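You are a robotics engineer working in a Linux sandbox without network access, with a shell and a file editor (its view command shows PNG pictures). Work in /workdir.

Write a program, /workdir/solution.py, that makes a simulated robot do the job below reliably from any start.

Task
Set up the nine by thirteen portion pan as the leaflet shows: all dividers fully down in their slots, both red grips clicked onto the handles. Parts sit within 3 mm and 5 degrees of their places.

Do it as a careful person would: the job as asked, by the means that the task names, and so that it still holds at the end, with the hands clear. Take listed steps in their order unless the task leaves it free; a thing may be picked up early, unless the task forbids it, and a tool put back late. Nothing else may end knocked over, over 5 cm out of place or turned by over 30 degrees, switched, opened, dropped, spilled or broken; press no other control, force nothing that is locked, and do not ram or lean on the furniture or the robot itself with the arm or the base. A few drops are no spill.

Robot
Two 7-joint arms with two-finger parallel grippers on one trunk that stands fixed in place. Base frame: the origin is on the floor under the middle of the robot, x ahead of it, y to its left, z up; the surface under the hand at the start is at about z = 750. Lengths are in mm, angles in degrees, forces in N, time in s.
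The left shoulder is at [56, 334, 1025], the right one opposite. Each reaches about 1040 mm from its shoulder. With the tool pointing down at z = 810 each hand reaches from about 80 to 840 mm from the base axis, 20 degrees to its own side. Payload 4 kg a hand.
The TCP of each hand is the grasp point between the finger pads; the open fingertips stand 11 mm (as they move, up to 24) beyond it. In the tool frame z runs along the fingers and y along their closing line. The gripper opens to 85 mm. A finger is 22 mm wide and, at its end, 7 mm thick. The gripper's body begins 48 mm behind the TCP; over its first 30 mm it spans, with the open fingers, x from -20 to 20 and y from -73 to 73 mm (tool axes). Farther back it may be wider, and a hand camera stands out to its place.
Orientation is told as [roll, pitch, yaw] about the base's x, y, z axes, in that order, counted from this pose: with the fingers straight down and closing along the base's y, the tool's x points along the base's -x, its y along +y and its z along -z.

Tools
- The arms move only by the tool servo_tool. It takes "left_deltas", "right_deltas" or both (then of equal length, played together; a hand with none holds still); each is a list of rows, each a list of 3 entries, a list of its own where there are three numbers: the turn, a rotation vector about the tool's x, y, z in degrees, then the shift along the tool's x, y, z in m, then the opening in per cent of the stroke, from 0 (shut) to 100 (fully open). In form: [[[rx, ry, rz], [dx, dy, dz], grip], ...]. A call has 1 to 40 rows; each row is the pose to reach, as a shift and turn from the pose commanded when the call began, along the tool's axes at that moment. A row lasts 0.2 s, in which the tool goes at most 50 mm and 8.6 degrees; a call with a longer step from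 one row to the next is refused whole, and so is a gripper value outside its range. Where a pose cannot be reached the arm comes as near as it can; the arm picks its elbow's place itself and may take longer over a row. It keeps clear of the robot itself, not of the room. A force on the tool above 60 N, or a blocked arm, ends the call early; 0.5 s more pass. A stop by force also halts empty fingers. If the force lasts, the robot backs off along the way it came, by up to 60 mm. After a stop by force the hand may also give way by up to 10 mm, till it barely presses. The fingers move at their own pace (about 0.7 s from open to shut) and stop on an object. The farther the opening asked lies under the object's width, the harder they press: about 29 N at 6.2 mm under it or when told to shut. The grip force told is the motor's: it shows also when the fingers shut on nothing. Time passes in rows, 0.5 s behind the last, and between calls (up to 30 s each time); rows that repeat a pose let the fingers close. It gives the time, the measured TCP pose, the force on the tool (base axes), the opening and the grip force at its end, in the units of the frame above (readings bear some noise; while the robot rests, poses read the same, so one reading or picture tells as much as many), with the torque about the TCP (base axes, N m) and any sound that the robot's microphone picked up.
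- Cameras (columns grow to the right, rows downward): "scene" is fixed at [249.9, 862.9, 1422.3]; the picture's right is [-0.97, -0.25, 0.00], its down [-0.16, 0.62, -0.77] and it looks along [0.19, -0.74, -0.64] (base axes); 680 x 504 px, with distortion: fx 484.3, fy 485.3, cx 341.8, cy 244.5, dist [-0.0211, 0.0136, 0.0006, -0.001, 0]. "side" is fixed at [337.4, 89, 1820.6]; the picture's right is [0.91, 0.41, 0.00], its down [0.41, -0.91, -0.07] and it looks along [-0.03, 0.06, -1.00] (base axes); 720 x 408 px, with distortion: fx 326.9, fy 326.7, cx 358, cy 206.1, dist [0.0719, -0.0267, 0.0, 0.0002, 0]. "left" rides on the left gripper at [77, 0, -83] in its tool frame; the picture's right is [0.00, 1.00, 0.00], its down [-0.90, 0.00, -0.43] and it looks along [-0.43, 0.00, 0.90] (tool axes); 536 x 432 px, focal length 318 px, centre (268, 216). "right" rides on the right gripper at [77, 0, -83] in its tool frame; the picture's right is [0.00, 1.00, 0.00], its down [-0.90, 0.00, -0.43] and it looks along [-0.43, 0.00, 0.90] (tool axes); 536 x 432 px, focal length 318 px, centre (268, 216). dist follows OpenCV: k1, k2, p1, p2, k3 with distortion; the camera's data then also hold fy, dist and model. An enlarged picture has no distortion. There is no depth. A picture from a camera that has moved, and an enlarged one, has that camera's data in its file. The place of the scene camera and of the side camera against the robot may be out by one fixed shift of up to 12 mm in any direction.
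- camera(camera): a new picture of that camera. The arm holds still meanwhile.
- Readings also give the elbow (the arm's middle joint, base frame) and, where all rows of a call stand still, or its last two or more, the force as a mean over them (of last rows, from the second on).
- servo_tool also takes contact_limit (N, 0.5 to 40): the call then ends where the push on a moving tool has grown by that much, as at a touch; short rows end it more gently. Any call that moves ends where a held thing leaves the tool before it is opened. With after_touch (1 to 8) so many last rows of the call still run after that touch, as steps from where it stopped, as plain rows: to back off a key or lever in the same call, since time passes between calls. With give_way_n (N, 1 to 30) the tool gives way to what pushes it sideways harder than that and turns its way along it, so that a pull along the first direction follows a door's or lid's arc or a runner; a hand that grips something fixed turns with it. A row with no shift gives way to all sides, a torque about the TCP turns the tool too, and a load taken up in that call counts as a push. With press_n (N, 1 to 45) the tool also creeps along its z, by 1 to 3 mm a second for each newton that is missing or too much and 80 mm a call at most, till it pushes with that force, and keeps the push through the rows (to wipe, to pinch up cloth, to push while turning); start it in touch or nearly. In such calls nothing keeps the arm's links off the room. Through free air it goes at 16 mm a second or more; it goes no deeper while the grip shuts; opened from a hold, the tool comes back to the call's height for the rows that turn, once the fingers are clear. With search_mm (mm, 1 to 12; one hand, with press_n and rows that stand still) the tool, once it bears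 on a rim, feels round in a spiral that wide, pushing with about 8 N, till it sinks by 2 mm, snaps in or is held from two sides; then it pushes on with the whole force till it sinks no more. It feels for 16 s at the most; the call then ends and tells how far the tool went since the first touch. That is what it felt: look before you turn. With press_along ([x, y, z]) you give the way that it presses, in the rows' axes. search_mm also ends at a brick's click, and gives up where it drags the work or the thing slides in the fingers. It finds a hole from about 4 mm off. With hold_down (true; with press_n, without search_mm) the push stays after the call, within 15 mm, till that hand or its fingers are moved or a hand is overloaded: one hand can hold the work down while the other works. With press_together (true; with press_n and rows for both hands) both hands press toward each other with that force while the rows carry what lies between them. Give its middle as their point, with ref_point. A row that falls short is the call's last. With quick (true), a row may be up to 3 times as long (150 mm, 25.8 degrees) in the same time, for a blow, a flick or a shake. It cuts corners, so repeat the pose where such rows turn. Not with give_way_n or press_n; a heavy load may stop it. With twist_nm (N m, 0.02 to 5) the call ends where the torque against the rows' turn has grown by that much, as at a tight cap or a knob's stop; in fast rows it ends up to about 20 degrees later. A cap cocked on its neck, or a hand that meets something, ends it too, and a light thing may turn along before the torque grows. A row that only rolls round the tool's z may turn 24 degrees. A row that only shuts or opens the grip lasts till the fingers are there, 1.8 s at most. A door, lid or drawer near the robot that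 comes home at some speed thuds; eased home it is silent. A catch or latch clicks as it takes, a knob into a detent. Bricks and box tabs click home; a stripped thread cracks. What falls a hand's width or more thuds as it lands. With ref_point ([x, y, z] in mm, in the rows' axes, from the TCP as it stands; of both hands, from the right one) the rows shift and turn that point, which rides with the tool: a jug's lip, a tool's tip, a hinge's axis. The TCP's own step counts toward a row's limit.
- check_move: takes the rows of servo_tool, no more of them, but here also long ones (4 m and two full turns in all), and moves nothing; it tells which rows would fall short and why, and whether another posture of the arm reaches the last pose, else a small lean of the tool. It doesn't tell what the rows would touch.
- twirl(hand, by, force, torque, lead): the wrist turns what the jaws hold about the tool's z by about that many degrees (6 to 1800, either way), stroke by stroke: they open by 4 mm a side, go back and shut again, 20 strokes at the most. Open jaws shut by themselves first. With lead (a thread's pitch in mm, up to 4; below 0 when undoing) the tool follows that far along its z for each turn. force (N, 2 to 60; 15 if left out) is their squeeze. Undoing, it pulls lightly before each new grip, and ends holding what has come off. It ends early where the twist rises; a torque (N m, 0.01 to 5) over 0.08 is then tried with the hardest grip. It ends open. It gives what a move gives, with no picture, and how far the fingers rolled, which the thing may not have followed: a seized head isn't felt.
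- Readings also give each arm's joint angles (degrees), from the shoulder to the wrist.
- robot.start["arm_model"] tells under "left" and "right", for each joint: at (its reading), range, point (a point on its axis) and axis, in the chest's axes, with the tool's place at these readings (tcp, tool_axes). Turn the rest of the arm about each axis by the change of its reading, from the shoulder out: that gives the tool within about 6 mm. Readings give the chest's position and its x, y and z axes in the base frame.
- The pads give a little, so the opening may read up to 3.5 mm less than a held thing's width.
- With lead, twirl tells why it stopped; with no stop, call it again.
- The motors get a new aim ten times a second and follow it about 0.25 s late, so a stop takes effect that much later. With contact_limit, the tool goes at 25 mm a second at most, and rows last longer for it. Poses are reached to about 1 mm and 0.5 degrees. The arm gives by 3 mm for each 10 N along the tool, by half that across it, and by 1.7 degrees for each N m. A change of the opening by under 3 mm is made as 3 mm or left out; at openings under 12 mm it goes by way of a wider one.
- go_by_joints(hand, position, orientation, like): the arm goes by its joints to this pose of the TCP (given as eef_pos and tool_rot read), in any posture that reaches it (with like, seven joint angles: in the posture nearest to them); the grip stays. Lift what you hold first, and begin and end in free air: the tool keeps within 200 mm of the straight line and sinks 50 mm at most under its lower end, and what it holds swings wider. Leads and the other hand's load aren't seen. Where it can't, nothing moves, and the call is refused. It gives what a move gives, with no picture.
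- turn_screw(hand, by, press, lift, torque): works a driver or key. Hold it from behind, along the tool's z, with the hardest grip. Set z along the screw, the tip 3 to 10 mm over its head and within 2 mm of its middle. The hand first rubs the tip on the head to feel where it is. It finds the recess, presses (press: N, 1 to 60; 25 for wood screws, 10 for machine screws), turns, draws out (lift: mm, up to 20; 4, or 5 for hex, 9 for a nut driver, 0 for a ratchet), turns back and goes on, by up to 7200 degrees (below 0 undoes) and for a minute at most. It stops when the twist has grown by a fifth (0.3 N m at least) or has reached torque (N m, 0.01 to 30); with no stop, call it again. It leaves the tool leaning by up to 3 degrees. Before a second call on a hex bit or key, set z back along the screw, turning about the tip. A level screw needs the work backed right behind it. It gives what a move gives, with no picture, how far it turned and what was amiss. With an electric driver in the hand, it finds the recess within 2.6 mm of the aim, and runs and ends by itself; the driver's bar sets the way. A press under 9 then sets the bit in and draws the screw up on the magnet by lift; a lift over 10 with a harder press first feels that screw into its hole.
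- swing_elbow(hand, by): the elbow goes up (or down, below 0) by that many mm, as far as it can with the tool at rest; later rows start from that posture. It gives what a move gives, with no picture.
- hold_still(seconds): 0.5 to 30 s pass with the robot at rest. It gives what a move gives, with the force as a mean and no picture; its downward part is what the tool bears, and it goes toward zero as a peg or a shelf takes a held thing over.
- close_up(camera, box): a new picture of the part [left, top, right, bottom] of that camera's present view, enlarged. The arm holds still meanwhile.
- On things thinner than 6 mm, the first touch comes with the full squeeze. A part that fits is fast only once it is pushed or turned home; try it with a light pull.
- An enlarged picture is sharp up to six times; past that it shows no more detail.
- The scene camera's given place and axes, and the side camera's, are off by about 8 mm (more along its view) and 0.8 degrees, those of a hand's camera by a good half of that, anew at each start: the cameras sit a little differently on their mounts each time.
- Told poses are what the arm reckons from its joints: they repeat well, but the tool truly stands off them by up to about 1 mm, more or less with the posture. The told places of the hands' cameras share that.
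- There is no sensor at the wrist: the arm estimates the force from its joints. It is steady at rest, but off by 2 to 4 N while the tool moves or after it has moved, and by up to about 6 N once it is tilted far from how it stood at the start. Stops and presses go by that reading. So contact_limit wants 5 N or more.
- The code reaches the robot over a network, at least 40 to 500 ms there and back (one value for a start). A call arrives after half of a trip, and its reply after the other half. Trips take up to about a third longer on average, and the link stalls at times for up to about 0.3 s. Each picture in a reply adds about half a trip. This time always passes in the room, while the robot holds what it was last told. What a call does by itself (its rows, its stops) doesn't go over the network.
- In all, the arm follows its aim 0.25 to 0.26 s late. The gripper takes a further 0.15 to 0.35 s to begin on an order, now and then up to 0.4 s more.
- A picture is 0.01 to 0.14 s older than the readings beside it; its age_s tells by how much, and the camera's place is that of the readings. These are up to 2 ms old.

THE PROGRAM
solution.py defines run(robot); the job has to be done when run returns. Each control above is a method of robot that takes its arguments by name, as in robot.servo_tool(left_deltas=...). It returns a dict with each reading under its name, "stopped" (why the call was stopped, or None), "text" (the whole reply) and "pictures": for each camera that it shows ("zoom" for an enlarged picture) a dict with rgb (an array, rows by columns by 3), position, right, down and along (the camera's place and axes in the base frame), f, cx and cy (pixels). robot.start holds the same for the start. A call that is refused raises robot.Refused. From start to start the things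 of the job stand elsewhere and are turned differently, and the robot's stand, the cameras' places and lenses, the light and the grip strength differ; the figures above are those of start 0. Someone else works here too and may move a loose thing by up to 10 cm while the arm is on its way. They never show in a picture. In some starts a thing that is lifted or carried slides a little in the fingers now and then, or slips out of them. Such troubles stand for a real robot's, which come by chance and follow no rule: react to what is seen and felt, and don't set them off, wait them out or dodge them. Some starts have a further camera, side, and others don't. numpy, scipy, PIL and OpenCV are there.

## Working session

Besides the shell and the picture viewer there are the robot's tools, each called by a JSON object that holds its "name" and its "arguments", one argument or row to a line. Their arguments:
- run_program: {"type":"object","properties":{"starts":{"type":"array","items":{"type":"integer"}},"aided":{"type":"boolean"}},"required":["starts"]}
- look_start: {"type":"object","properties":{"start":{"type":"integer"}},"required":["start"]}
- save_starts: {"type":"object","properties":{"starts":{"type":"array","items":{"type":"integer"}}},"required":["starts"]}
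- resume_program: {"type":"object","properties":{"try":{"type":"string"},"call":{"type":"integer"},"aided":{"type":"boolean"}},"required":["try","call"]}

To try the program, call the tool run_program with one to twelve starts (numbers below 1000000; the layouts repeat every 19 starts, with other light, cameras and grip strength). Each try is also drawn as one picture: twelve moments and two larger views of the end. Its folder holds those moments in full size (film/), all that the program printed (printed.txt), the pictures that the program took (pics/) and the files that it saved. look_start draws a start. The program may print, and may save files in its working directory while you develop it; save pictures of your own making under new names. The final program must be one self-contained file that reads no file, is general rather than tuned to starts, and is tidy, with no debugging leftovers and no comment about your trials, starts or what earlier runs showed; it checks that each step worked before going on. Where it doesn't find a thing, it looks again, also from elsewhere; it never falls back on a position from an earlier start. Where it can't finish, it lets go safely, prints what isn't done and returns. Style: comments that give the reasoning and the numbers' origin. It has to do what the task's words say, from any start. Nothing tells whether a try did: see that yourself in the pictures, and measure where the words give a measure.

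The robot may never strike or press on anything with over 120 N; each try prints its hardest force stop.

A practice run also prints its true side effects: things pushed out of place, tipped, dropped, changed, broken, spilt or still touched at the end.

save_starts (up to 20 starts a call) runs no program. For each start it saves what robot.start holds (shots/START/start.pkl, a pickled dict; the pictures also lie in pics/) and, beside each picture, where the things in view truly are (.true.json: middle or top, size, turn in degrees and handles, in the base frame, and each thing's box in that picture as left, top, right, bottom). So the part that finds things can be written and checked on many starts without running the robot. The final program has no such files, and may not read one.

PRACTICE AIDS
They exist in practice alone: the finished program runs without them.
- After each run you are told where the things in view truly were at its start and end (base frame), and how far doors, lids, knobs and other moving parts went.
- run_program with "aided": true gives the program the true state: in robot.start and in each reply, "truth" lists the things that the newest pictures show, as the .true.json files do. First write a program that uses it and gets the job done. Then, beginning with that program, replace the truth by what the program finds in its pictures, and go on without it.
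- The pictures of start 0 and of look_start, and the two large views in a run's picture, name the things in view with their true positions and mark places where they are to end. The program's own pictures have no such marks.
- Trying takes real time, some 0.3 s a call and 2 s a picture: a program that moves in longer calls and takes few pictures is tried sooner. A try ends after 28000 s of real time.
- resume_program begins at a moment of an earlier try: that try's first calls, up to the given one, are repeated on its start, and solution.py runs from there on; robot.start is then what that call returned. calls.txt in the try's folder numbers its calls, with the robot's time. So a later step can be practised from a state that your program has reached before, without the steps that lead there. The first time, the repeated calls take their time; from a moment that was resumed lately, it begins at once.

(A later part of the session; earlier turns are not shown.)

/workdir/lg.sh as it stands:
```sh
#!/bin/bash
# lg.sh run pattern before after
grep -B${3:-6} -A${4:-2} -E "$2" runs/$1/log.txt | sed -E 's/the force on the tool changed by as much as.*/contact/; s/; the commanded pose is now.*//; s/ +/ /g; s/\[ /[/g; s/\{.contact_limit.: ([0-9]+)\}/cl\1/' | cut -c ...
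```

```bash
cd /workdir; cat src/g_job.py
```

```text
# ---------------------------------------------------------------- the job

CARRY = 75.0    # a divider over its seat: the lower edge clears the rim by 25 mm
ENTRY = 54.0    # the lower edge is 4 mm over the rim
ENGAGED = 38.0  # the ends are in the slots' mouths
TRIES = 10      # for each part


class Job:
    def __init__(self, robot):
        self.link = Link(robot)
        self.left, self.right = self.hands = Hand(self.link, "left"), Hand(self.link, "right")
        self.left.other, self.right.other = self.right, self.left
        self.pan = None
        self.racked = {LONG: [], SHORT: []}  # poses, nearest to the pan first
        self.racks = {}                      # blocks of each rack
        self.loose = []                      # poses of the grips that are still to be fitted
        self.done = []                       # kind and slot of what is in place
        self.lost = None                     # the last known pose of a part that has been moved, but is not in place
        self.tried = []                      # tool poses of grasps that failed on the present part

    def ground(self, floor=BOARD_Z):
        parts = [(kind, self.pan @ slot) for kind, slot in self.done] + [(GRIP, pose) for pose in self.loose]
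        parts += [(kind, pose) for kind, poses in self.racked.items() for pose in poses]
        blocks = pan_blocks(self.pan) + handle_blocks(self.pan) + sum(self.racks.values(), [])
        return Ground(self.pan, blocks + [put(pose, kind.corners) for kind, pose in parts], floor)

    # ---- looking

    def look(self, hand, position, yaw=180, lean=0):
        """A picture from about that place; the camera comes nearer to the shoulder if it must."""
        pose = eye_pose(np.array(position, float), yaw, lean)
        reach = hand.to_wrist(pose)
        hand.travel(shifted(pose, -unit(reach) * max(0, norm(reach) - SPAN[1])), opening=STROKE, rest=1)
        return hand.picture().hide(hand.other)

    def nearer_hand(self, point):
        return self.left if point[1] > 0 else self.right

    def find_pan(self, hand):
        for position in ([540, 80, 1300], [460, 250, 1300], [460, -100, 1300], [660, 80, 1300]):
            pan = search_pan(self.look(hand, position))
            if pan is not None:
                return pan
        raise Trouble("the pan was not found")

    def survey(self):
        # From the start the hands may stand close together, so the outer one leaves first.
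        for hand in sorted(self.hands, key=lambda h: -h.side * h.aim[1, 3]):
            hand.unwind()
        self.pan = self.find_pan(self.left)
        for hand in self.hands:
            # Turning about the vertical shows the mount's shift, moving sideways its roll.
            s = hand.side
            places = (([20, 130 * s, 380], 180, 0), ([50, 40 * s, 300], 180, 15), ([-20, -90 * s, 380], 180, 0),
                      ([-30, 20 * s, 370], 135 * s, 0), ([-30, 0, 350], 90 * s, 0))
            views = [self.look(hand, self.pan[:3, 3] + place, yaw, lean) for place, yaw, lean in places]
            pan = calibrate(hand, views, self.pan)
            print(hand.name, "lens", hand.lens, pan[:2, 3], bearing(pan[:3, 0]))  # DEV
            if hand is self.left:
                self.pan = pan
            else:
                hand.offset = (self.pan - pan)[:3, 3]
                hand.aim = shifted(hand.aim, hand.offset)
        self.look_at_rack(self.right, SHORT)
        self.look_for_grips(self.right)
        self.look_at_rack(self.left, LONG)

    def check_pan(self, hand):
        """Measures the pan anew from above, for it may have been moved."""
        for _ in range(3):
            view = self.look(hand, put(self.pan, [-30, 30 * hand.side, 380]))
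            pan = fit_pan(view, self.pan)
            if pan is not None:
                print("pan moved", (inv(self.pan) @ pan)[:2, 3], round(bearing((inv(self.pan) @ pan)[:3, 0]), 2))  # DEV
                self.pan = pan
                return view
            self.pan = self.find_pan(hand)
        raise Trouble("the pan's rim could not be measured")

    def look_at_rack(self, hand, kind):
        """Finds the dividers of this kind that stand in their rack."""
        side = 1 if kind is LONG else -1
        places = [put(self.pan, [x, y * side, 0]) for x, y in ((-70, 300), (-70, 430), (60, 330), (-70, -300))]
        for place in [pose[:3, 3] for pose in self.racked[kind][:1]] + places:
            view = self.look(hand, [place[0] - 10, place[1], RACK_TOP + 330])
            found = standing(view, kind, self.pan)
            if found:
                spread = np.array([0.3, 0.6, 0.1, 0.1, 0.05, 0.2])
                self.racked[kind] = [refine(kind, pose, [view], spread, 5)[0] for pose in found]
                last = self.racked[kind][-1]
                self.racks[kind] = rack_blocks(kind, last if put(inv(last), self.pan[:3, 3])[1] > 0 else last @ HALF_TURN)
                return
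        raise Trouble(f"no {kind.name} was found")

    def look_for_grips(self, hand):
        """Finds the grips that are not on a handle yet, from right to left."""
        fitted = [put(self.pan, slot[:3, 3]) for kind, slot in self.done if kind is GRIP]
        self.loose = []
        for x, y in ((-120, 0), (-120, 220), (-120, -220), (0, 0)):
            for pose in red_places(self.look(hand, put(self.pan, [x, y, 420]), lean=10), self.pan):
                known = fitted + [other[:3, 3] for other in self.loose]
                if len(known) < 2 and all(norm((pose[:3, 3] - place)[:2]) > 30 for place in known):
                    self.loose.append(pose)
            if len(self.loose) + len(fitted) == 2:
                break
        self.loose.sort(key=lambda pose: pose[1, 3])

    def views_of(self, hand, kind, rough, wishes):
        """Pictures of a part at about this pose, from about the wished directions."""
        views = []
        for pose in viewpoints(hand, rough[:3, 3], 270 if kind is GRIP else 370, wishes, self.ground()):
            try:
                hand.travel(pose, opening=STROKE, rest=1)
            except Dropped:
                raise
            except Trouble:
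                hand.park()
                continue
            view = hand.close_up(put(rough, kind.corners * [1.6, 3, 3])) if kind is GRIP else hand.picture()
            views.append(view.hide(hand.other))
        if len(views) < 2:
            raise Trouble(f"the {hand.name} camera can't get near the {kind.name}")
        return views

    def locate(self, hand, kind, rough):
        """The pose of a part that lies in any way at about this pose, or None."""
        along, across = level([0, 0, 0], bearing(rough[:3, 0]))[:3, :2].T
        if kind is GRIP:
            part, share = seek_grip(self.views_of(hand, kind, rough, [UP, UP + along, UP - along]), rough[:3, 3])
            print("GRIP seen", part[:3, 3], part[:3, 2], round(share, 2))  # DEV
            return part if share > 0.4 else None
        views = self.views_of(hand, kind, rough, [UP] + [UP + 0.6 * way for way in (across, -across, along, -along)])
        known = [self.pan @ slot for other, slot in self.done if other is kind] + self.racked[kind]
        return seek_divider(kind, views, rough, known, self.ground())

    def find(self, hand, kind):
        """The pose of the part that comes next."""
        if kind is GRIP:
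            self.look_for_grips(hand)
            if self.loose:
                # The handles are fitted from right to left, too; but a lost grip comes first.
                k = 0 if self.lost is None else np.argmin([gap(pose, self.lost)[0] for pose in self.loose])
                part = self.locate(hand, kind, self.loose.pop(k))
                if part is not None:
                    return part
        elif self.lost is None:
            self.look_at_rack(hand, kind)
            return self.racked[kind].pop(0)
        else:
            places = [self.pan @ level([x, y, 0], 45) for x, y in ((-40, 0), (-80, 250), (-80, -250), (-200, 0))]
            for place in [self.lost] + places:
                part = self.locate(hand, kind, level([*place[:2, 3], BOARD_Z + 35], bearing(place[:3, 0])))
                if part is not None:
                    self.lost = part
                    return part
        raise Trouble(f"the {kind.name} was not found")

    # ---- taking

    def fetch(self, kind, seat):
        """Finds the next part and takes it; returns the hand that has it, or None if it has fallen into place."""
        expected = (self.loose if kind is GRIP else self.racked[kind])[:1]
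        grasp = self.lost is None and expected and choose_grasp(self.hands, kind, expected[0], seat, Ground(self.pan, []))
        hand = grasp.hand if grasp else self.nearer_hand((seat if self.lost is None else self.lost)[:3, 3])
        for hands in (self.hands, None):
            self.check_pan(hand)
            part = self.find(hand, kind)
            if lies_in(kind, part, seat):
                return None
            ground = self.ground(min(BOARD_Z, put(part, kind.corners)[:, 2].min() + 3))
            grasp = choose_grasp([hand] + [hand.other] * bool(hands), kind, part, seat, ground, self.tried)
            if grasp is None:
                raise Trouble(f"the {kind.name} can't be taken where it lies")
            if grasp.hand is hand:
                break
            # Each hand goes by its own camera, for the two arms' readings differ a little.
            hand = grasp.hand
            if self.lost is None and kind is not GRIP:
                self.racked[kind].insert(0, part)
        hold = grasp.hold  # DEV
        print("PICK", kind.name, hand.name, part[:3, 3], dict(roll=hold.roll, along=hold.along, lean=hold.lean, depth=hold.depth, skew=round(grasp.skew)))  # DEV
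        stray = self.lost is not None
        self.take(grasp, kind, part)
        if not hand.move(hand.raised(hand.aim), step=15, rest=1, **({"contact_limit": 15} if stray else {})):
            raise Trouble(f"the {kind.name} is caught under something")
        return hand

    def last_look(self, hand, kind, hold, part):
        """Corrects the part's pose across the fingers, and makes sure that it is still there."""
        if kind is GRIP:
            view = hand.close_up(put(part, kind.corners * 1.4)).hide(hand.other)
            # One picture tells where it is across the line of sight, and how it is turned about it.
            sight = np.abs(hold.pose[:3, 2])
            seen, share = fit_grip(part, [view], np.r_[2 - 1.95 * sight, 0.05 + 2 * sight])
            there = share > 0.4 and gap(seen, part)[0] < 8
            print("last look", (inv(part) @ seen)[:3, 3], round(share, 2))  # DEV
        else:
            view = hand.picture().hide(hand.other)
            spread = [1, 0.1, 1, 0.1, 0.3, 0.05] if hold.pinch else [0.1, 1, 0.1, 0.1, 0.05, 0.3]
            seen, score = refine(kind, part, [view], np.array(spread))
            there = max(score, match(kind, seen[None], [view], kind.lengthwise)[0]) > 0.3
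            print("last look", (inv(part) @ seen)[:3, 3], round(score, 2), match(kind, seen[None], [view], kind.lengthwise))  # DEV
        if not there:
            raise Trouble(f"the {kind.name} is no longer where it was")
        return seen

    def take(self, grasp, kind, part):
        """Closes the fingers on the part."""
        hand, hold = grasp.hand, grasp.hold
        self.tried.append(part @ grasp.pose)
        hand.travel(backed(part @ grasp.pose, 90 if hand.other.load else 55), opening=grasp.opening, rest=2)
        part = self.last_look(hand, kind, hold, part)
        goal = backed(part @ grasp.pose, -4 * (hold.depth < 3))
        hand.go(backed(goal, hold.depth + 20), step=15)
        free = hand.move(goal, step=2 if hold.pinch else 5, contact_limit=7)
        short = gap(goal, hand.pose)[0]
        if not free and short > (hold.depth + 6 if hold.pinch else 0.4 * hold.depth):
            hand.go(backed(hand.aim, 50), step=15)
            raise Trouble(f"the fingers met something on their way to the {kind.name}")
        # The tips come forward as they shut: on a surface they have to ride along it.
        hand.move(opening=0, **({"press_n": 5, "rest": 7} if hold.pinch and not free else {}))
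        self.lost = part
        if not 0.5 * hold.width < hand.width < hold.width + 3 + 0.4 * abs(grasp.skew):
            hand.move(opening=grasp.opening)
            hand.go(backed(hand.aim, 50), step=15)
            raise Trouble(f"the fingers missed the {kind.name}")
        self.tried.pop()
        hand.load, hand.hold = kind, hold
        hand.held = inv(hand.pose) @ part if hold.pinch else inv(backed(hold.pose, short))

    def release(self, hand, way):
        """Opens the fingers and draws them away by this vector."""
        opening = hand.hold.opening + 4 * hand.hold.pinch
        hand.load = None
        hand.move(opening=opening)
        hand.go(shifted(hand.aim, way), step=15)

    def measure_grip(self, hand):
        """Measures how the grip sits in the fingers, which fix its two sides."""
        guess = hand.pose @ hand.held
        closing = np.abs(hand.held[1, :3])
        view = hand.close_up(put(guess, GRIP.corners * 1.3))
        seen, share = fit_grip(guess, [view], np.r_[[4, 1, 1] * (1 - 0.8 * closing), 0.2 + 2 * closing])
        print("in hand", (inv(guess) @ seen)[:3, 3], turn_vector((inv(guess) @ seen)[:3, :3]), round(share, 2))  # DEV
        if share > 0.3:
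            hand.held = inv(hand.pose) @ seen

    def locate_held(self, giver, taking):
        """The pose of the giver's part as the other hand's camera sees it, or None."""
        kind = giver.load
        if kind is GRIP:
            self.measure_grip(giver)
        guess, towards = giver.pose @ giver.held, -taking[:3, 2]
        wishes = [towards + UP * 0.3, towards + UP + 0.7 * guess[:3, 0], towards + UP - 0.7 * guess[:3, 0], UP]
        views = self.views_of(giver.other, kind, guess, wishes)
        if kind is GRIP:
            part, share = fit_grip(guess, views, np.array([3, 3, 3, 1, 3, 3]))
            return part if share > 0.4 else None
        return seek_divider(kind, views, guess, [], None)

    def pass_on(self, giver, seat):
        """The other hand takes the part, with a hold that suits its seat if there is one."""
        taker, kind, ground = giver.other, giver.load, self.ground()
        taker.park()
        hold = next_hold(inv(giver.held), giver.width, seat_costs(taker, kind, seat, ground))[0]
        if hold is None:
            others = {hold: [(abs(hold.along) + abs(hold.lean), None)] for hold in kind.holds if hold.depth > 10}
            hold = next_hold(inv(giver.held), giver.width, others)[0]
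        giving, taking = meeting(giver, hold, ground)
        giver.travel(giving, step=30, swing=6, rest=1)
        part = self.locate_held(giver, taking)
        grasp = part is not None and choose_grasp([taker], kind, part, seat, ground, self.tried)
        if not grasp:
            raise Trouble(f"the {kind.name} can't be taken from the {giver.name} hand")
        giver.held = inv(giver.pose) @ part
        self.take(grasp, kind, part)
        self.release(giver, -60 * giver.aim[:3, 2])
        giver.park()
        return taker

    # ---- dividers

    def post(self, holder, holder_at, plate):
        """Where the other hand's camera watches a divider from: broadside, 35 degrees off the vertical.

        From there the top edge is bright, and no other edge of the pan lines up with it.
        """
        watcher, options = holder.other, []
        for end, side, slant in itertools.product((np.eye(4), HALF_TURN), (-35, 35), both(0, 10, 20)):
            pose = plate @ end @ frame(UP * HALF_HEIGHT, turn(X * side) @ turn(Y * slant)) @ eye_pose(UP * 380, 180)
            crowded = max(0, 30 - watcher.room([pose], holder_at))
            options.append((watcher.strain(pose) + crowded + 0.3 * abs(slant) + 0.02 * gap(pose, watcher.aim)[1], pose))
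        print("post cost", round(min(o[0] for o in options), 1))  # DEV
        return min(options, key=lambda option: option[0])[1]

    def watch(self, holder, **ranges):
        """Measures how the divider sits in the fingers, from an enlarged picture of each half.

        Returns by how many degrees it has pivoted.
        """
        kind, guess = holder.load, holder.pose @ holder.held
        views = [holder.other.close_up(put(guess, grid((end * 25, end * (kind.half + 30)), [0], (-50, 35)))).hide(holder)
                 for end in (-1, 1)]
        plate, score = fit_in_plane(kind, guess, views, **ranges)
        # The same pictures show the walls at its ends; measuring from them cancels the camera's errors.
        along, misses = guess[:3, 0], []
        for view in views:
            edges = RimEdges(view.without(put(plate, kind.corners)), self.pan, 8)
            ends = np.abs(edges.outward @ self.pan[:3, :3].T @ along) > 0.9
            if ends.sum() > 8:
                here, there = edges.misses(self.pan)[ends], edges.misses(shifted(self.pan, along))[ends]
                misses.append(np.median(here / (here - there)))
        # The fingers fix the divider's plane; it can only have slid within that.
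        change = inv(guess) @ shifted(plate, -along * np.mean(misses or [0]))
        pivot = turn_vector(change[:3, :3])[1]
        print("watch", change[:3, 3], turn_vector(change[:3, :3]), round(score, 2), "rim", np.array(misses))  # DEV
        holder.held = nudged(holder.held, np.r_[change[0, 3], 0, change[2, 3], 0, pivot, 0])
        return pivot

    def insert(self, hand, seat):
        """Lowers the held divider into its slot."""
        def wanted(height):
            return shifted(seat, UP * height + seat[:3, 0] * bias)

        def height():
            return (hand.pose @ hand.held)[2, 3] - seat[2, 3]

        bias = 0.0
        hand.travel(wanted(CARRY) @ inv(hand.held), step=30, swing=6, rest=1)
        hand.other.travel(self.post(hand, hand.aim, wanted(ENTRY)), opening=STROKE, rest=1)
        for _ in range(5):
            self.watch(hand, slide=10, sink=12, pivot=8)
            hand.go(wanted(ENTRY) @ inv(hand.held), step=6, swing=1.5, rest=1)
            for _ in range(3):
                self.watch(hand, slide=4, sink=6, pivot=3)
                error = inv(wanted(ENTRY)) @ hand.pose @ hand.held
                print("entry error", error[:3, 3], turn_vector(error[:3, :3]))  # DEV
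                if abs(error[0, 3]) < 0.6 and abs(turn_vector(error[:3, :3])[1]) < 0.6:
                    break
                hand.aim = shifted(hand.aim, 0.6 * (hand.pose - hand.aim)[:3, 3])
                hand.go(wanted(ENTRY) @ inv(hand.held), step=2, swing=1, rest=1)
            free = hand.move(shifted(hand.aim, UP * (ENGAGED - ENTRY)), step=2, rest=1, contact_limit=7)
            pivot = self.watch(hand, slide=4, sink=8, pivot=7)
            if free and abs(pivot) < 1.2:
                break
            print("CAUGHT", free, pivot)  # DEV
            # An end that is caught on the rim stays up, so the divider stands too far towards it.
            bias += 0.8 * np.sign(pivot) * (abs(pivot) > 0.8)
            hand.go(shifted(hand.aim, UP * (CARRY - ENGAGED - 5)), step=8)
        else:
            raise Trouble("the divider does not enter its slot")
        hand.move(shifted(hand.aim, -UP * (height() - 5)), step=4, contact_limit=10)
        hand.move(shifted(hand.aim, -UP * (height() + 2.5)), step=1, contact_limit=8)
        print("seat", height())  # DEV
        self.release(hand, UP * 60)

    def press(self, kind, seat, along, force):
        """Presses on the part's top with shut fingers; returns how far above its place it is there."""
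        options, ground = [], self.ground()
        for hand, lean, facing in itertools.product(self.hands, both(0, 8, 16, 24), (1, -1)):
            tool = seat @ Hold(kind.size, 0, along, lean, facing, 0, width=0).pose
            strain = hand.strain(np.array([tool, shifted(tool, UP * 90)])).max()
            cost = (5 * strain + 0.5 * abs(lean) + 0.1 * sum(gap(tool, hand.aim)) + 0.03 * abs(hand.roll(tool))
                    + ground.risk([shifted(tool, UP * 1.5)], [0]))
            options.append((cost, hand, tool))
        _, hand, tool = min(options, key=lambda option: option[0])
        hand.travel(shifted(tool, UP * 50), opening=0)
        if hand.move(shifted(tool, UP * 5), step=4, contact_limit=8) or force > 10:
            hand.move(shifted(hand.aim, -UP * (8 + 0.4 * force)), step=1, contact_limit=force)
        height = hand.pose[2, 3] - tool[2, 3]
        print("PRESS", hand.name, along, round(height, 1))  # DEV
        hand.go(shifted(hand.aim, UP * 50), step=25)
        return height

    # ---- grips

    def click_on(self, hand, seat):
        """Presses the held grip onto its handle."""
        hand.travel(shifted(seat, UP * 36) @ inv(hand.held), step=30, swing=6, rest=1)
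        self.measure_grip(hand)
        hand.go(shifted(seat, UP * 15) @ inv(hand.held), step=5, swing=2, rest=1)
        self.measure_grip(hand)
        hand.aim = shifted(hand.aim, 0.6 * (hand.pose - hand.aim)[:3, 3])
        hand.go(shifted(seat, UP * 12) @ inv(hand.held), step=2, swing=1, rest=1)
        clicks = self.link.clicks
        # It snaps on at 15 to 21 N.
        for force in (24, 10):
            if self.link.clicks == clicks:
                hand.move(shifted(hand.aim, -UP * force), step=1, contact_limit=force)
        print("clicks", self.link.clicks - clicks, (hand.pose @ hand.held)[2, 3] - seat[2, 3])  # DEV
        self.release(hand, UP * 60)
        return self.link.clicks > clicks

    # ---- one part

    def place(self, kind, slot):
        hand = next((hand for hand in self.hands if hand.load), None) or self.fetch(kind, self.pan @ slot)
        for _ in range(3):
            if hand is None:
                break
            ways = seat_costs(hand, kind, self.pan @ slot, self.ground(), [hand.hold]).get(hand.hold)
            if ways:
                seat = min(ways, key=lambda way: way[0] + 0.2 * gap(hand.pose @ hand.held, way[1])[1])[1]
                if kind is GRIP:
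                    self.click_on(hand, seat)
                else:
                    self.insert(hand, seat)
                break
            hand = self.pass_on(hand, self.pan @ slot)
        seat = self.pan @ slot
        self.lost = seat
        if kind is GRIP:
            part = self.locate(hand or self.nearer_hand(seat[:3, 3]), kind, seat)
            print("GRIP at", (inv(seat) @ part)[:3, 3], turn_vector((inv(seat) @ part)[:3, :3]))  # DEV
        else:
            for force in (8, 20, 20):
                heights = [self.press(kind, seat, along, force) for along in both(kind.half - 27)]
                if max(np.abs(heights)) < 2:
                    break
            else:
                raise Trouble(f"the {kind.name} is not down in its slot")

    def fill(self, kind, slot):
        for _ in range(TRIES):
            try:
                self.place(kind, slot)
            except Trouble as trouble:
                print(f"{trouble}; trying again")
                self.let_go(trouble)
            else:
                self.done.append((kind, slot))
                self.lost, self.tried = None, []
                return
        raise Trouble(f"a {kind.name} could not be put in its place")

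    def let_go(self, trouble):
        if isinstance(trouble, Dropped):
            hand = trouble.hand
            self.lost = hand.pose @ hand.held
            hand.move(opening=hand.hold.opening)
            hand.move(backed(hand.aim, 30), shifted(backed(hand.aim, 30), UP * 40), step=20)


def lies_in(kind, part, seat):
    """Whether the part stands in its place or right over it, so that it only needs pressing down."""
    error = inv(seat) @ part
    ends = put(error, [[-kind.half, 0, 0], [kind.half, 0, 0]])
    return abs(error[0, 3]) < 3 and np.abs(ends[:, 1]).max() < 3 and ends[:, 2].max() < 15 and error[2, 2] > 0.98


def run(robot):
    job = Job(robot)
    job.survey()
    for kind in (LONG, SHORT, GRIP):
        for slot in kind.slots:
            job.fill(kind, slot)
```

```bash
cd /workdir; for s in 4 5 6 7 9 10 11 15; do echo "== $s"; ls runs/010_start$s | tr '\n' ' '; echo; grep -E "GRIP|rolls|in hand|clicks|trying|PICK grip|FORCED|Trace|Error|cpu" runs/010_start$s/log.txt | cut -c1-190; done
```

```text
== 4
calls.txt film film.png log.txt pics printed.txt replies.pkl seek0.pkl seek1.pkl seek2.pkl solution.py 
FORCED DROP row 0 of 17
a long divider slipped out of the left hand; trying again
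FORCED DROP row 0 of 15
a short divider slipped out of the right hand; trying again
FORCED DROP row 9 of 13
a short divider slipped out of the right hand; trying again
rolls [(-0.1, 0.82, -0.18), (1.0, 0.75, 2.23), (0.1, 0.73, 0.4), (-1.0, 0.51, -0.17)]
GRIP seen [ 447.2 -134.4  770.6] [0. 0. 1.] 0.75
PICK grip right [ 447.2 -134.4  770.6] {'roll': 0, 'along': 0, 'lean': 0, 'depth': 11, 'skew': 15}
in hand [-0.8 -1.4  4.3] [-0.  -2.3 -0.2] 0.83
in hand [1.3 0.  2.5] [-0.  -1.5 -0.2] 0.85
clicks 0 4.840197147256504
rolls [(-0.3, 0.71, -0.55), (-0.5, 0.69, -0.22), (0.0, 0.61, 0.52), (1.0, 0.69, 1.72)]
GRIP seen [ 598.4 -241.1  811.9] [-0. -0.  1.] 0.69
GRIP at [-0.5 -0.1 -0.1] [ -0.1  -0.4 179.7]
rolls [(-0.1, 0.87, 0.07), (1.0, 0.84, 2.15), (0.0, 0.68, 0.36), (-1.0, 0.53, 0.06)]
GRIP seen [396.7  99.  769.7] [-0.  0.  1.] 0.84
PICK grip left [396.7  99.  769.7] {'roll': 0, 'along': 0, 'lean': 0, 'depth': 16.5, 'skew': 0}
in hand [-1.3  0.2 -1.6] [ 0.   3.4 -0.4] 0.72
in hand [ 0.4 -0.2  2.1] [ 0.  -2.7  0.3] 0.82
clicks 1 -2.1855615169073417
rolls [(-0.0, 0.89, -0.66), (1.0, 0.87, 1.7), (0.0, 0.76, 0.31), (-1.0, 0.74, -0.22)]
GRIP seen [599.5 158.7 809.7] [0. 0. 1.] 0.87
GRIP at [ 0.1  0.5 -2.3] [  -0.2   -1.7 -179.9]
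cpu 29
== 5
calls.txt film film.png log.txt pics printed.txt replies.pkl seek0.pkl seek1.pkl seek2.pkl solution.py 
FORCED DROP row 0 of 17
a long divider slipped out of the left hand; trying again
a short divider slipped out of the left hand; trying again
FORCED DROP row 7 of 12
a short divider slipped out of the left hand; trying again
rolls [(-0.5, 0.75, -0.46), (1.0, 0.52, 2.31), (0.2, 0.46, 0.33), (-0.7, 0.55, -0.14)]
GRIP seen [302.4  55.9 769.3] [-0.1 -0.   1. ] 0.52
PICK grip left [302.4  55.9 769.3] {'roll': 0, 'along': 0, 'lean': 0, 'depth': 16.5, 'skew': 7}
in hand [ 1.3  0.8 -1. ] [ 0.  -4.2  0.4] 0.82
in hand [-0.5 -0.4  2.4] [-0.   3.3 -0.2] 0.95
clicks 1 -1.9043721908202542
rolls [(-0.2, 0.81, -0.56), (-1.0, 0.55, -0.41), (0.0, 0.74, 0.38), (1.0, 0.69, 1.32)]
GRIP seen [502.2   2.4 810.3] [-0.  0.  1.] 0.69
GRIP at [ 1.3 -0.7 -1.7] [ -0.6   4.2 179.8]
rolls [(-0.6, 0.71, -1.26), (-0.6, 0.67, -1.47), (-0.0, 0.63, -0.4), (1.0, 0.54, 2.01)]
GRIP seen [317.3 245.5 771.7] [-0.2  0.1  1. ] 0.54
PICK grip left [317.3 245.5 771.7] {'roll': 0, 'along': 0, 'lean': 0, 'depth': 16.5, 'skew': -12}
in hand [-0.6 -0.5 -3. ] [ 0.  -3.3 -0.3] 0.78
in hand [-0.   0.5  2.5] [0.1 3.  0.2] 0.93
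clicks 0 7.510487711436895
rolls [(-0.4, 0.62, -0.35), (0.9, 0.59, 1.23), (0.3, 0.6, 0.32), (-1.0, 0.54, -0.8)]
GRIP seen [496.2 400.3 815.7] [-0.  -0.3  0.9] 0.59
GRIP at [-0.7 -3.1  3.7] [   0.4   30.  -177.3]
cpu 25
== 6
calls.txt film film.png log.txt pics printed.txt replies.pkl seek0.pkl seek1.pkl seek2.pkl seek3.pkl solution.py 
a long divider slipped out of the left hand; trying again
FORCED DROP row 5 of 17
a long divider slipped out of the left hand; trying again
FORCED DROP row 2 of 15
a short divider slipped out of the right hand; trying again
FORCED DROP row 3 of 13
a short divider slipped out of the right hand; trying again
rolls [(1.0, 0.83, 1.5), (0.0, 0.75, -0.29), (-1.0, 0.75, -0.04), (-0.0, 0.73, -0.32)]
GRIP seen [417.5 -19.  771.4] [-0. -0.  1.] 0.83
PICK grip right [417.5 -19.  771.4] {'roll': 0, 'along': 0, 'lean': 0, 'depth': 16.5, 'skew': 0}
in hand [ 1.5  1.3 -2.5] [ 0.  -4.   0.3] 0.89
in hand [-0.8 -0.1  2. ] [ 0.   2.5 -0.3] 0.95
clicks 0 10.649803448544617
rolls [(-0.8, 0.64, 0), (0.0, 0.38, 0), (0.6, 0.36, 0), (-0.9, 0.5, 0)]
GRIP seen [ 646.8 -221.8  797.6] [ 0.3 -0.5 -0.8] 0.64
GRIP at [ 52.9 -56.  -14.4] [ 118.4 -110.2   50. ]
rolls [(1.0, 0.82, 2.58), (-0.0, 0.75, 0.3), (-1.0, 0.76, 0.34), (0.0, 0.72, 0.44)]
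GRIP seen [385.2 134.3 770. ] [-0. -0.  1.] 0.82
PICK grip left [385.2 134.3 770. ] {'roll': 0, 'along': 0, 'lean': 0, 'depth': 16.5, 'skew': 0}
in hand [ 0.5  0.1 -1.3] [ 0.  -2.5  0.3] 0.91
in hand [-0.7 -0.4  2.5] [ 0.   2.1 -0.3] 0.93
clicks 1 -1.7858210640740708
rolls [(-0.1, 0.85, -0.75), (1.0, 0.83, 1.56), (0.1, 0.69, 0.4), (-1.0, 0.73, 0.06)]
GRIP seen [596.4 234.1 810. ] [ 0. -0.  1.] 0.83
GRIP at [ 0.3  0.2 -2. ] [  0.1  -3.  179.7]
cpu 31
== 7
calls.txt film film.png log.txt pics printed.txt replies.pkl seek0.pkl seek1.pkl seek2.pkl solution.py 
FORCED DROP row 2 of 17
a long divider slipped out of the left hand; trying again
FORCED DROP row 1 of 15
a short divider slipped out of the right hand; trying again
FORCED DROP row 8 of 13
a short divider slipped out of the right hand; trying again
rolls [(-0.1, 0.77, 0.51), (-1.0, 0.46, -0.47), (-0.0, 0.65, -0.52), (1.0, 0.64, 2.36)]
GRIP seen [ 294.4 -141.2  772.2] [ 0. -0.  1.] 0.64
PICK grip right [ 294.4 -141.2  772.2] {'roll': 0, 'along': 0, 'lean': 0, 'depth': 16.5, 'skew': 0}
in hand [-2.  -0.1 -2.9] [ 0.   2.5 -0.5] 0.88
in hand [ 0.2 -0.4  1.7] [ 0.  -1.9  0.3] 0.97
clicks 1 -2.4290704741010813
rolls [(-0.0, 0.92, -0.18), (1.0, 0.77, 1.52), (-0.0, 0.9, -0.81), (-1.0, 0.53, -0.53)]
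GRIP seen [ 501.4 -152.8  811.7] [ 0. -0.  1.] 0.77
GRIP at [ 0.9 -0.  -0.3] [  -1.     3.3 -179.5]
rolls [(1.0, 0.96, 2.5), (0.0, 0.69, 0.33), (-1.0, 0.81, 0.6), (-0.0, 0.71, 0.17)]
GRIP seen [274.7 123.4 770.5] [ 0. -0.  1.] 0.96
PICK grip left [274.7 123.4 770.5] {'roll': 0, 'along': 0, 'lean': 0, 'depth': 16.5, 'skew': 0}
in hand [-1.7 -0.7 -2.1] [-0.   3.1  0.4] 0.92
in hand [0.5 0.1 1.6] [-0.  -2.3 -0.3] 0.98
clicks 1 -2.186220162503105
rolls [(1.0, 0.83, 1.62), (-0.0, 0.79, 0.5), (-1.0, 0.68, -0.55), (-0.0, 0.63, -1.19)]
GRIP seen [495.6 246.9 810.7] [-0. -0.  1.] 0.83
GRIP at [ 0.7 -0.2 -1.3] [   0.4    0.  -179.9]
cpu 30
== 9
calls.txt film film.png log.txt pics printed.txt replies.pkl seek0.pkl seek1.pkl seek2.pkl solution.py 
FORCED DROP row 10 of 17
a long divider slipped out of the left hand; trying again
FORCED DROP row 5 of 15
a short divider slipped out of the left hand; trying again
FORCED DROP row 2 of 13
a short divider slipped out of the right hand; trying again
rolls [(-0.1, 0.82, 0.18), (1.0, 0.8, 2.15), (0.0, 0.71, 0.41), (-1.0, 0.55, -0.12)]
GRIP seen [402.7 -80.2 771.1] [0. 0. 1.] 0.8
PICK grip right [402.7 -80.2 771.1] {'roll': 0, 'along': 0, 'lean': 0, 'depth': 16.5, 'skew': 0}
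in hand [ 1.   0.6 -1.9] [-0.  -2.3  0.1] 0.84
in hand [-0.8 -0.1  2.7] [-0.  3. -0.] 0.95
clicks 1 -1.1299912750781687
rolls [(1.0, 0.88, 1.55), (-0.0, 0.85, -1.3), (-1.0, 0.79, 0.06), (0.0, 0.86, 0.28)]
GRIP seen [ 593.8 -106.5  811. ] [ 0. -0.  1.] 0.88
GRIP at [-0.2 -0.  -1. ] [  -0.4    0.6 -179.9]
rolls [(-0.0, 0.91, 0.15), (1.0, 0.88, 2.17), (0.0, 0.82, -0.33), (-1.0, 0.68, 0.16)]
GRIP seen [397.8 112.7 770.2] [0. 0. 1.] 0.88
PICK grip left [397.8 112.7 770.2] {'roll': 0, 'along': 0, 'lean': 0, 'depth': 16.5, 'skew': 0}
in hand [ 0.  -1.2 -0.8] [-0.  -3.3 -0.3] 0.72
in hand [-0.4  0.6  2.5] [-0.   2.8  0.2] 0.77
clicks 0 6.809316450326833
rolls [(1.0, 0.92, 2.2), (-0.1, 0.88, 0.0), (-1.0, 0.79, 0.29), (0.1, 0.89, 0.13)]
GRIP seen [596.9 293.4 820.5] [0.2 0.1 1. ] 0.92
GRIP at [ 2.7 -0.4  8.5] [ -20.7   -6.4 -177.9]
cpu 24
== 10
calls.txt film film.png log.txt pics printed.txt replies.pkl seek0.pkl seek1.pkl seek2.pkl solution.py 
FORCED DROP row 2 of 17
a long divider slipped out of the left hand; trying again
FORCED DROP row 9 of 15
a short divider slipped out of the left hand; trying again
FORCED DROP row 3 of 6
a short divider slipped out of the right hand; trying again
rolls [(-0.4, 0.77, -0.18), (-0.5, 0.75, 0.01), (-0.0, 0.66, 0.5), (1.0, 0.77, 1.33)]
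GRIP seen [312.4 118.6 769.1] [ 0. -0.  1.] 0.77
PICK grip left [312.4 118.6 769.1] {'roll': 0, 'along': -12, 'lean': 0, 'depth': 16.5, 'skew': 0}
in hand [ 1.   1.4 -2.2] [ 0.   2.1 -0.9] 0.94
in hand [ 0.4 -0.3  2. ] [ 0.  -2.1  0.3] 0.95
clicks 1 -2.6442112029790223
rolls [(-0.2, 0.85, -1.03), (-1.0, 0.52, -0.2), (0.0, 0.79, -0.11), (1.0, 0.74, 1.63)]
GRIP seen [503.7 -15.7 811.3] [0. 0. 1.] 0.74
GRIP at [ 1.1 -0.4 -0.7] [  -0.1   -3.6 -179.7]
rolls [(-0.0, 0.87, 0.18), (-1.0, 0.69, 0.36), (0.1, 0.78, -0.12), (1.0, 0.83, 2.71)]
GRIP seen [307.3 318.9 770.1] [0. 0. 1.] 0.83
PICK grip left [307.3 318.9 770.1] {'roll': 0, 'along': 0, 'lean': -10, 'depth': 16.5, 'skew': 0}
in hand [ 0.3  0.5 -1.1] [ 0.  -2.4 -0.4] 0.58
in hand [2.2 0.3 1.9] [ 0.  -1.   0.1] 0.63
clicks 1 -3.178171428810515
rolls [(-0.1, 0.9, 0.14), (-1.0, 0.54, -0.25), (-0.0, 0.89, -0.76), (1.0, 0.77, 1.51)]
GRIP seen [501.8 384.7 810.4] [0. 0. 1.] 0.77
GRIP at [-0.4  0.8 -1.6] [  0.6   4.  179.9]
cpu 25
== 11
calls.txt film film.png log.txt pics printed.txt replies.pkl seek0.pkl seek1.pkl seek2.pkl solution.py 
FORCED DROP row 2 of 17
a long divider slipped out of the left hand; trying again
FORCED DROP row 2 of 15
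a short divider slipped out of the left hand; trying again
FORCED DROP row 4 of 13
a short divider slipped out of the right hand; trying again
rolls [(-0.6, 0.62, -0.8), (0.0, 0.54, -1.99), (0.1, 0.26, -0.73), (-0.0, 0.33, 0.77)]
GRIP seen [340.2  12.6 763.5] [ 1.  -0.2 -0. ] 0.33
the grip was not found; trying again
rolls [(1.0, 0.81, 2.05), (0.0, 0.68, -0.29), (-1.0, 0.66, 0.01), (-0.0, 0.78, 0.53)]
GRIP seen [338.2   4.4 770. ] [-0.  0.  1.] 0.81
rolls [(-0.6, 0.63, -1.84), (0.0, 0.54, -1.53), (0.6, 0.51, -0.17), (-0.0, 0.84, -0.15)]
GRIP seen [338.1   4.2 769.4] [ 1.  -0.2 -0. ] 0.84
PICK grip right [338.1   4.2 769.4] {'roll': -90, 'along': -34, 'lean': 20, 'depth': 16.5, 'skew': 0}
the fingers met something on their way to the grip; trying again
rolls [(-0.1, 0.78, 0.34), (1.0, 0.71, 3.0), (-0.0, 0.73, 0.62), (-1.0, 0.58, 0.45)]
GRIP seen [338.1   4.4 770.1] [-0.  0.  1.] 0.71
rolls [(-0.6, 0.6, 0.21), (0.0, 0.54, -1.98), (0.6, 0.48, -0.18), (0.0, 0.82, 0.07)]
GRIP seen [338.6   4.2 769.8] [ 1.  -0.2  0. ] 0.82
PICK grip right [338.6   4.2 769.8] {'roll': -90, 'along': -22, 'lean': 20, 'depth': 16.5, 'skew': 0}
in hand [ 1.5 -0.6  0.1] [ 0.  -0.4 -6.3] 0.55
in hand [-2.6 -1.4 -2.6] [0.  3.  0.1] 0.62
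in hand [ 0.2 -0.2  0.4] [-0.  -0.4  0.1] 0.71
clicks 0 9.91125993241019
rolls [(-0.0, 0.93, 2.36), (0.9, 0.62, 0.52), (-0.0, 0.75, -1.73), (-1.0, 0.6, 0.51)]
GRIP seen [495.8 -66.3 839.7] [ 0.  1. -0.] 0.93
GRIP at [-7.2 -2.  27.7] [-89.9 -12.6 -16.2]
rolls [(-0.0, 0.9, 2.53), (-0.9, 0.72, 0.83), (-0.0, 0.79, -1.08), (0.9, 0.65, 0.82)]
GRIP seen [495.8 -66.1 839.7] [ 0.  1. -0.] 0.9
PICK grip left [495.8 -66.1 839.7] {'roll': 0, 'along': -12, 'lean': -20, 'depth': 11, 'skew': -30}
the fingers missed the grip; trying again
rolls [(1.0, 0.8, 1.59), (-0.1, 0.84, -0.08), (-1.0, 0.7, 0.23), (-0.0, 0.78, 0.23)]
GRIP seen [318.  268.4 771.6] [-0.  0.  1.] 0.8
go_by_joints was refused: it found no way there; nothing moved; trying again
rolls [(-0.6, 0.89, 0.1), (1.0, 0.77, 1.46), (-0.2, 0.81, -0.17), (-0.6, 0.82, -0.04)]
GRIP seen [317.6 268.6 770.9] [ 0.1 -0.   1. ] 0.77
rolls [(-0.2, 0.88, -0.03), (-1.0, 0.57, 0.27), (-0.0, 0.76, 0.29), (1.0, 0.8, 2.4)]
GRIP seen [318.1 268.5 770.1] [-0.  0.  1.] 0.8
PICK grip left [318.1 268.5 770.1] {'roll': 0, 'along': 0, 'lean': -10, 'depth': 16.5, 'skew': 0}
in hand [ 0.9  1.2 -0.4] [-0. -2.  0.] 0.82
in hand [-1.5  0.2  2.2] [-0.   1.9 -0.1] 0.86
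clicks 1 -2.0148152511820854
rolls [(-0.1, 0.94, -0.64), (1.0, 0.86, 1.55), (0.0, 0.91, 0.03), (-1.0, 0.62, 0.2)]
GRIP seen [501.4 335.8 810.2] [-0. -0.  1.] 0.86
GRIP at [-0.   0.2 -1.8] [ -0.1  -3.8 179.9]
cpu 53
== 15
calls.txt film film.png log.txt pics printed.txt replies.pkl seek0.pkl seek1.pkl seek2.pkl solution.py 
FORCED DROP row 13 of 17
a long divider slipped out of the left hand; trying again
FORCED DROP row 1 of 15
a short divider slipped out of the right hand; trying again
FORCED DROP row 7 of 13
a short divider slipped out of the right hand; trying again
rolls [(-0.4, 0.78, -0.49), (-0.8, 0.68, -0.41), (0.0, 0.73, -0.06), (1.0, 0.69, 2.42)]
GRIP seen [247.1 -59.9 770.2] [-0. -0.  1.] 0.69
PICK grip right [247.1 -59.9 770.2] {'roll': 0, 'along': 0, 'lean': 0, 'depth': 16.5, 'skew': 0}
in hand [-0.4 -0.6 -2.4] [0.  4.3 0.2] 0.85
in hand [ 0.  -0.1  2. ] [-0.  -2.8 -0. ] 0.95
clicks 0 10.658659109598602
rolls [(-0.1, 0.78, 0.06), (-1.0, 0.65, 0.36), (0.0, 0.74, 0.25), (1.0, 0.75, 2.75)]
GRIP seen [ 453.3 -123.5  833.4] [0.3 0.  1. ] 0.75
GRIP at [ 1.6  5.7 21.4] [ -23.7   -2.  -175.5]
rolls [(-0.6, 0.78, 0.48), (-0.8, 0.78, -0.07), (-0.1, 0.59, 0.25), (1.0, 0.58, 1.4)]
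GRIP seen [276.5  95.6 771.3] [0. 0. 1.] 0.58
PICK grip left [276.5  95.6 771.3] {'roll': 0, 'along': 0, 'lean': 0, 'depth': 16.5, 'skew': 0}
in hand [-1.   1.5 -1. ] [-0.  -3.2  0.5] 0.68
in hand [-0.7 -0.   1.9] [ 0.   1.8 -0.2] 0.83
clicks 0 2.5267304769795373
rolls [(-0.1, 0.83, 0.24), (-1.0, 0.71, 0.61), (0.1, 0.71, -0.14), (1.0, 0.75, 2.39)]
GRIP seen [455.2 271.  823.3] [-0.3  0.1  1. ] 0.75
GRIP at [-0.2  0.3 11.3] [-23.1   6.3 178.2]
cpu 27
```

View /workdir/runs/010_start15/film.png

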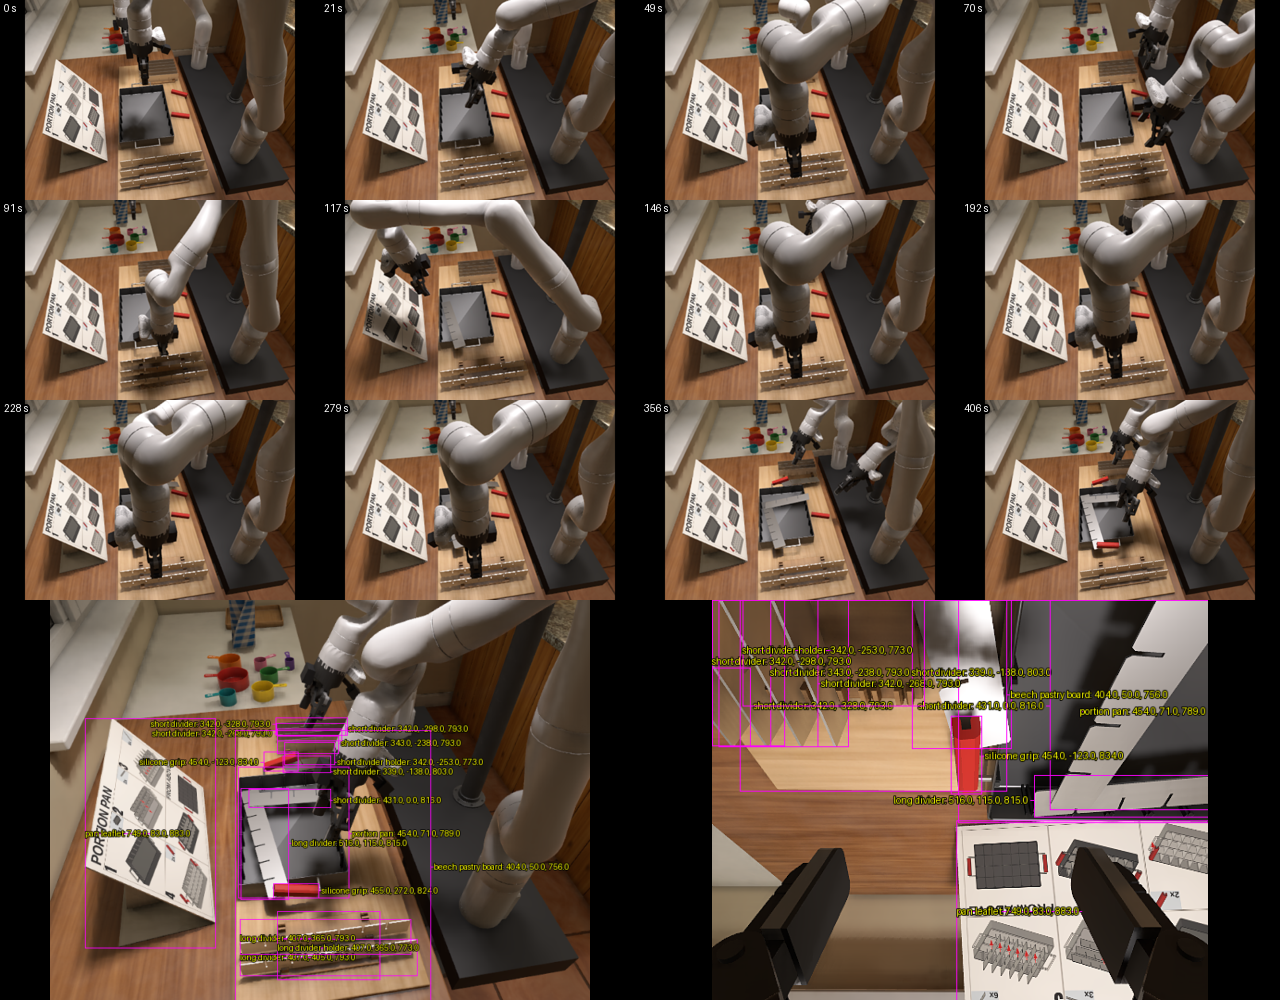

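```bash
cd /workdir; cat rp.py; ./lg.sh 010_start15 "clicks" 14 2 200
```

```text
import pickle,numpy as np,cv2,sys,os
if os.path.exists('v/a.png'): os.remove('v/a.png')
def replies(d):
    f=open(f'runs/{d}/replies.pkl','rb'); start=pickle.load(f); out=[]
    while True:
        try: out.append(pickle.load(f))
        except EOFError: return start,out
def pics(d):
    last,R=replies(d); out={}
    for r in R:
        if r[0]=='refused': continue
        if 'left_eef_pos' in r[3]: last=r[3]
        if r[1] in('camera','close_up'): out[r[0]]=(r[2]['camera'],r[3]['pictures'].get('zoom') or r[3]['pictures'][r[2]['camera']],{**last,**r[3]})
    return out
def mont(ims,cols,out,W=536,names=None):
    o=[]
    for i,im in enumerate(ims):
        h=int(W*0.806); sc=min(W/im.shape[1],h/im.shape[0])
        im=cv2.resize(im,None,fx=sc,fy=sc,interpolation=cv2.INTER_AREA if sc<1 else cv2.INTER_CUBIC)
        c=np.zeros((h,W,3),np.uint8); c[:im.shape[0],:im.shape[1]]=im[:h,:W]
        if names: cv2.putText(c,str(names[i]),(4,14),0,0.5,(0,255,255),1)
        o.append(c)
    while len(o)%cols: o.append(o[0]*0)
    cv2.imwrite(out,np.vstack([np.hstack(o[i:i+cols]) for i in range(0,len(o),cols)]))
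if __name__=='__main__':
    ims=[];names=[]
    for a in sys.argv[3:]:
        d,ns=a.split(':'); P=pics(d)
        for n in (ns.split(',') if ns else P): ims.append(P[int(n)][1]['rgb'][...,::-1]); names.append(f'{d} {n}')
    mont(ims,int(sys.argv[1]),'v/a.png',int(sys.argv[2]),names)
last look [-1.2 -0.2 0. ] 0.77
 #134 301s r se [246.2 -60.2 823.2] [-1 0 150] F [-1 0 0] w 34.3 q [49 25 -8 127 8 28 -93] 
 #135 303s r se [246.5 -59.8 787.5] [-1 0 150] F [-2 1 -2] w 34.3 q [51 30 -6 128 9 21 -94] cl7 
 #136 304s r se [246.5 -59.8 787.5] [-1 0 150] F [-1 0 -1] w 19.2 q [51 30 -6 128 9 21 -94] 
 #137 306s r se [246.4 -59.1 868.4] [-1 0 150] F [-1 -1 -3] w 19.2 q [48 18 -9 123 5 38 -91] 
 #138 308s r se [452.4 -129.5 865.2] [0 0 179] F [-2 1 -1] w 19.2 q [16 31 -15 103 11 47 -38] 
 #139 close_up right [90, 123, 445, 410] 
in hand [-0.4 -0.6 -2.4] [0. 4.3 0.2] 0.85
 #140 310s r se [451.1 -128.3 847. ] [0 4 180] F [0 0 -1] w 20.1 q [20 31 -13 108 14 39 -41] 
 #141 close_up right [89, 124, 449, 413] 
in hand [0. -0.1 2. ] [-0. -2.8 -0. ] 0.95
 #142 312s r se [451.4 -128.9 842.2] [0 1 179] F [-2 -1 1] w 20.1 q [18 33 -14 105 12 42 -39] 
 #143 315s r se [453.1 -128.9 840.5] [0 2 179] F [0 -1 0] w 20.1 q [18 33 -14 106 12 41 -39] cl24 ["stopped in row 16 (right hand): contact
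 #144 317s r se [451.5 -128.3 840.6] [0 2 179] F [0 -1 0] w 20.1 q [18 33 -14 106 12 41 -39] cl10 ["stopped in row 6 (right hand): contact
clicks 0 10.658659109598602
 #145 318s r se [451.4 -128.3 840.7] [0 2 179] F [0 0 -1] w 34.0 q [18 33 -14 106 12 41 -39] 
 #146 320s r se [451.4 -128.3 900.6] [0 2 179] F [1 -1 -2] w 34.3 q [17 27 -15 102 10 51 -37] 
--
last look [1.2 0.4 -0. ] 0.6
 #167 370s l se [274.8 97.9 823.7] [1 0 161] F [2 -1 0] w 34.0 q [39 24 -9 129 5 27 -32] 
 #168 373s l se [274.3 97.1 787.5] [1 0 161] F [0 -1 0] w 34.0 q [41 30 -7 131 6 19 -34] cl7 
 #169 374s l se [274.3 97.1 787.7] [1 0 161] F [0 -1 0] w 19.6 q [41 30 -7 131 6 19 -34] 
 #170 376s l se [274.4 96.7 869. ] [1 0 161] F [1 0 -1] w 19.6 q [38 17 -10 125 3 37 -31] 
 #171 378s l se [455.3 271.1 865.8] [0 0 179] F [0 0 -1] w 19.6 q [8 26 0 111 0 43 -8] 
 #172 close_up left [91, 122, 444, 407] 
in hand [-1. 1.5 -1. ] [-0. -3.2 0.5] 0.68
 #173 380s l se [453.2 272.9 847.6] [0 4 179] F [1 -1 3] w 20.1 q [8 26 0 116 1 35 -8] 
 #174 close_up left [91, 120, 450, 409] 
in hand [-0.7 -0. 1.9] [0. 1.8 -0.2] 0.83
 #175 382s l se [453.5 272.6 843.2] [0 2 179] F [1 1 6] w 20.1 q [8 27 -1 114 0 36 -7] 
 #176 388s l se [454.7 271.4 832.6] [1 2 179] F [0 0 6] w 20.1 q [7 28 -1 115 0 34 -7] cl24 ["stopped in row 24 (left hand): contact
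 #177 390s l se [454.1 271.3 832.6] [0 2 179] F [0 0 6] w 20.1 q [8 28 0 115 0 34 -8] cl10 ["stopped in row 9 (left hand): contact
clicks 0 2.5267304769795373
 #178 392s l se [454. 271.2 832.9] [0 2 179] F [0 0 0] w 34.0 q [8 28 0 115 0 34 -8] 
 #179 393s l se [453.8 271.8 891.1] [0 2 179] F [1 -1 -2] w 34.0 q [8 22 -1 111 0 46 -7] 
```

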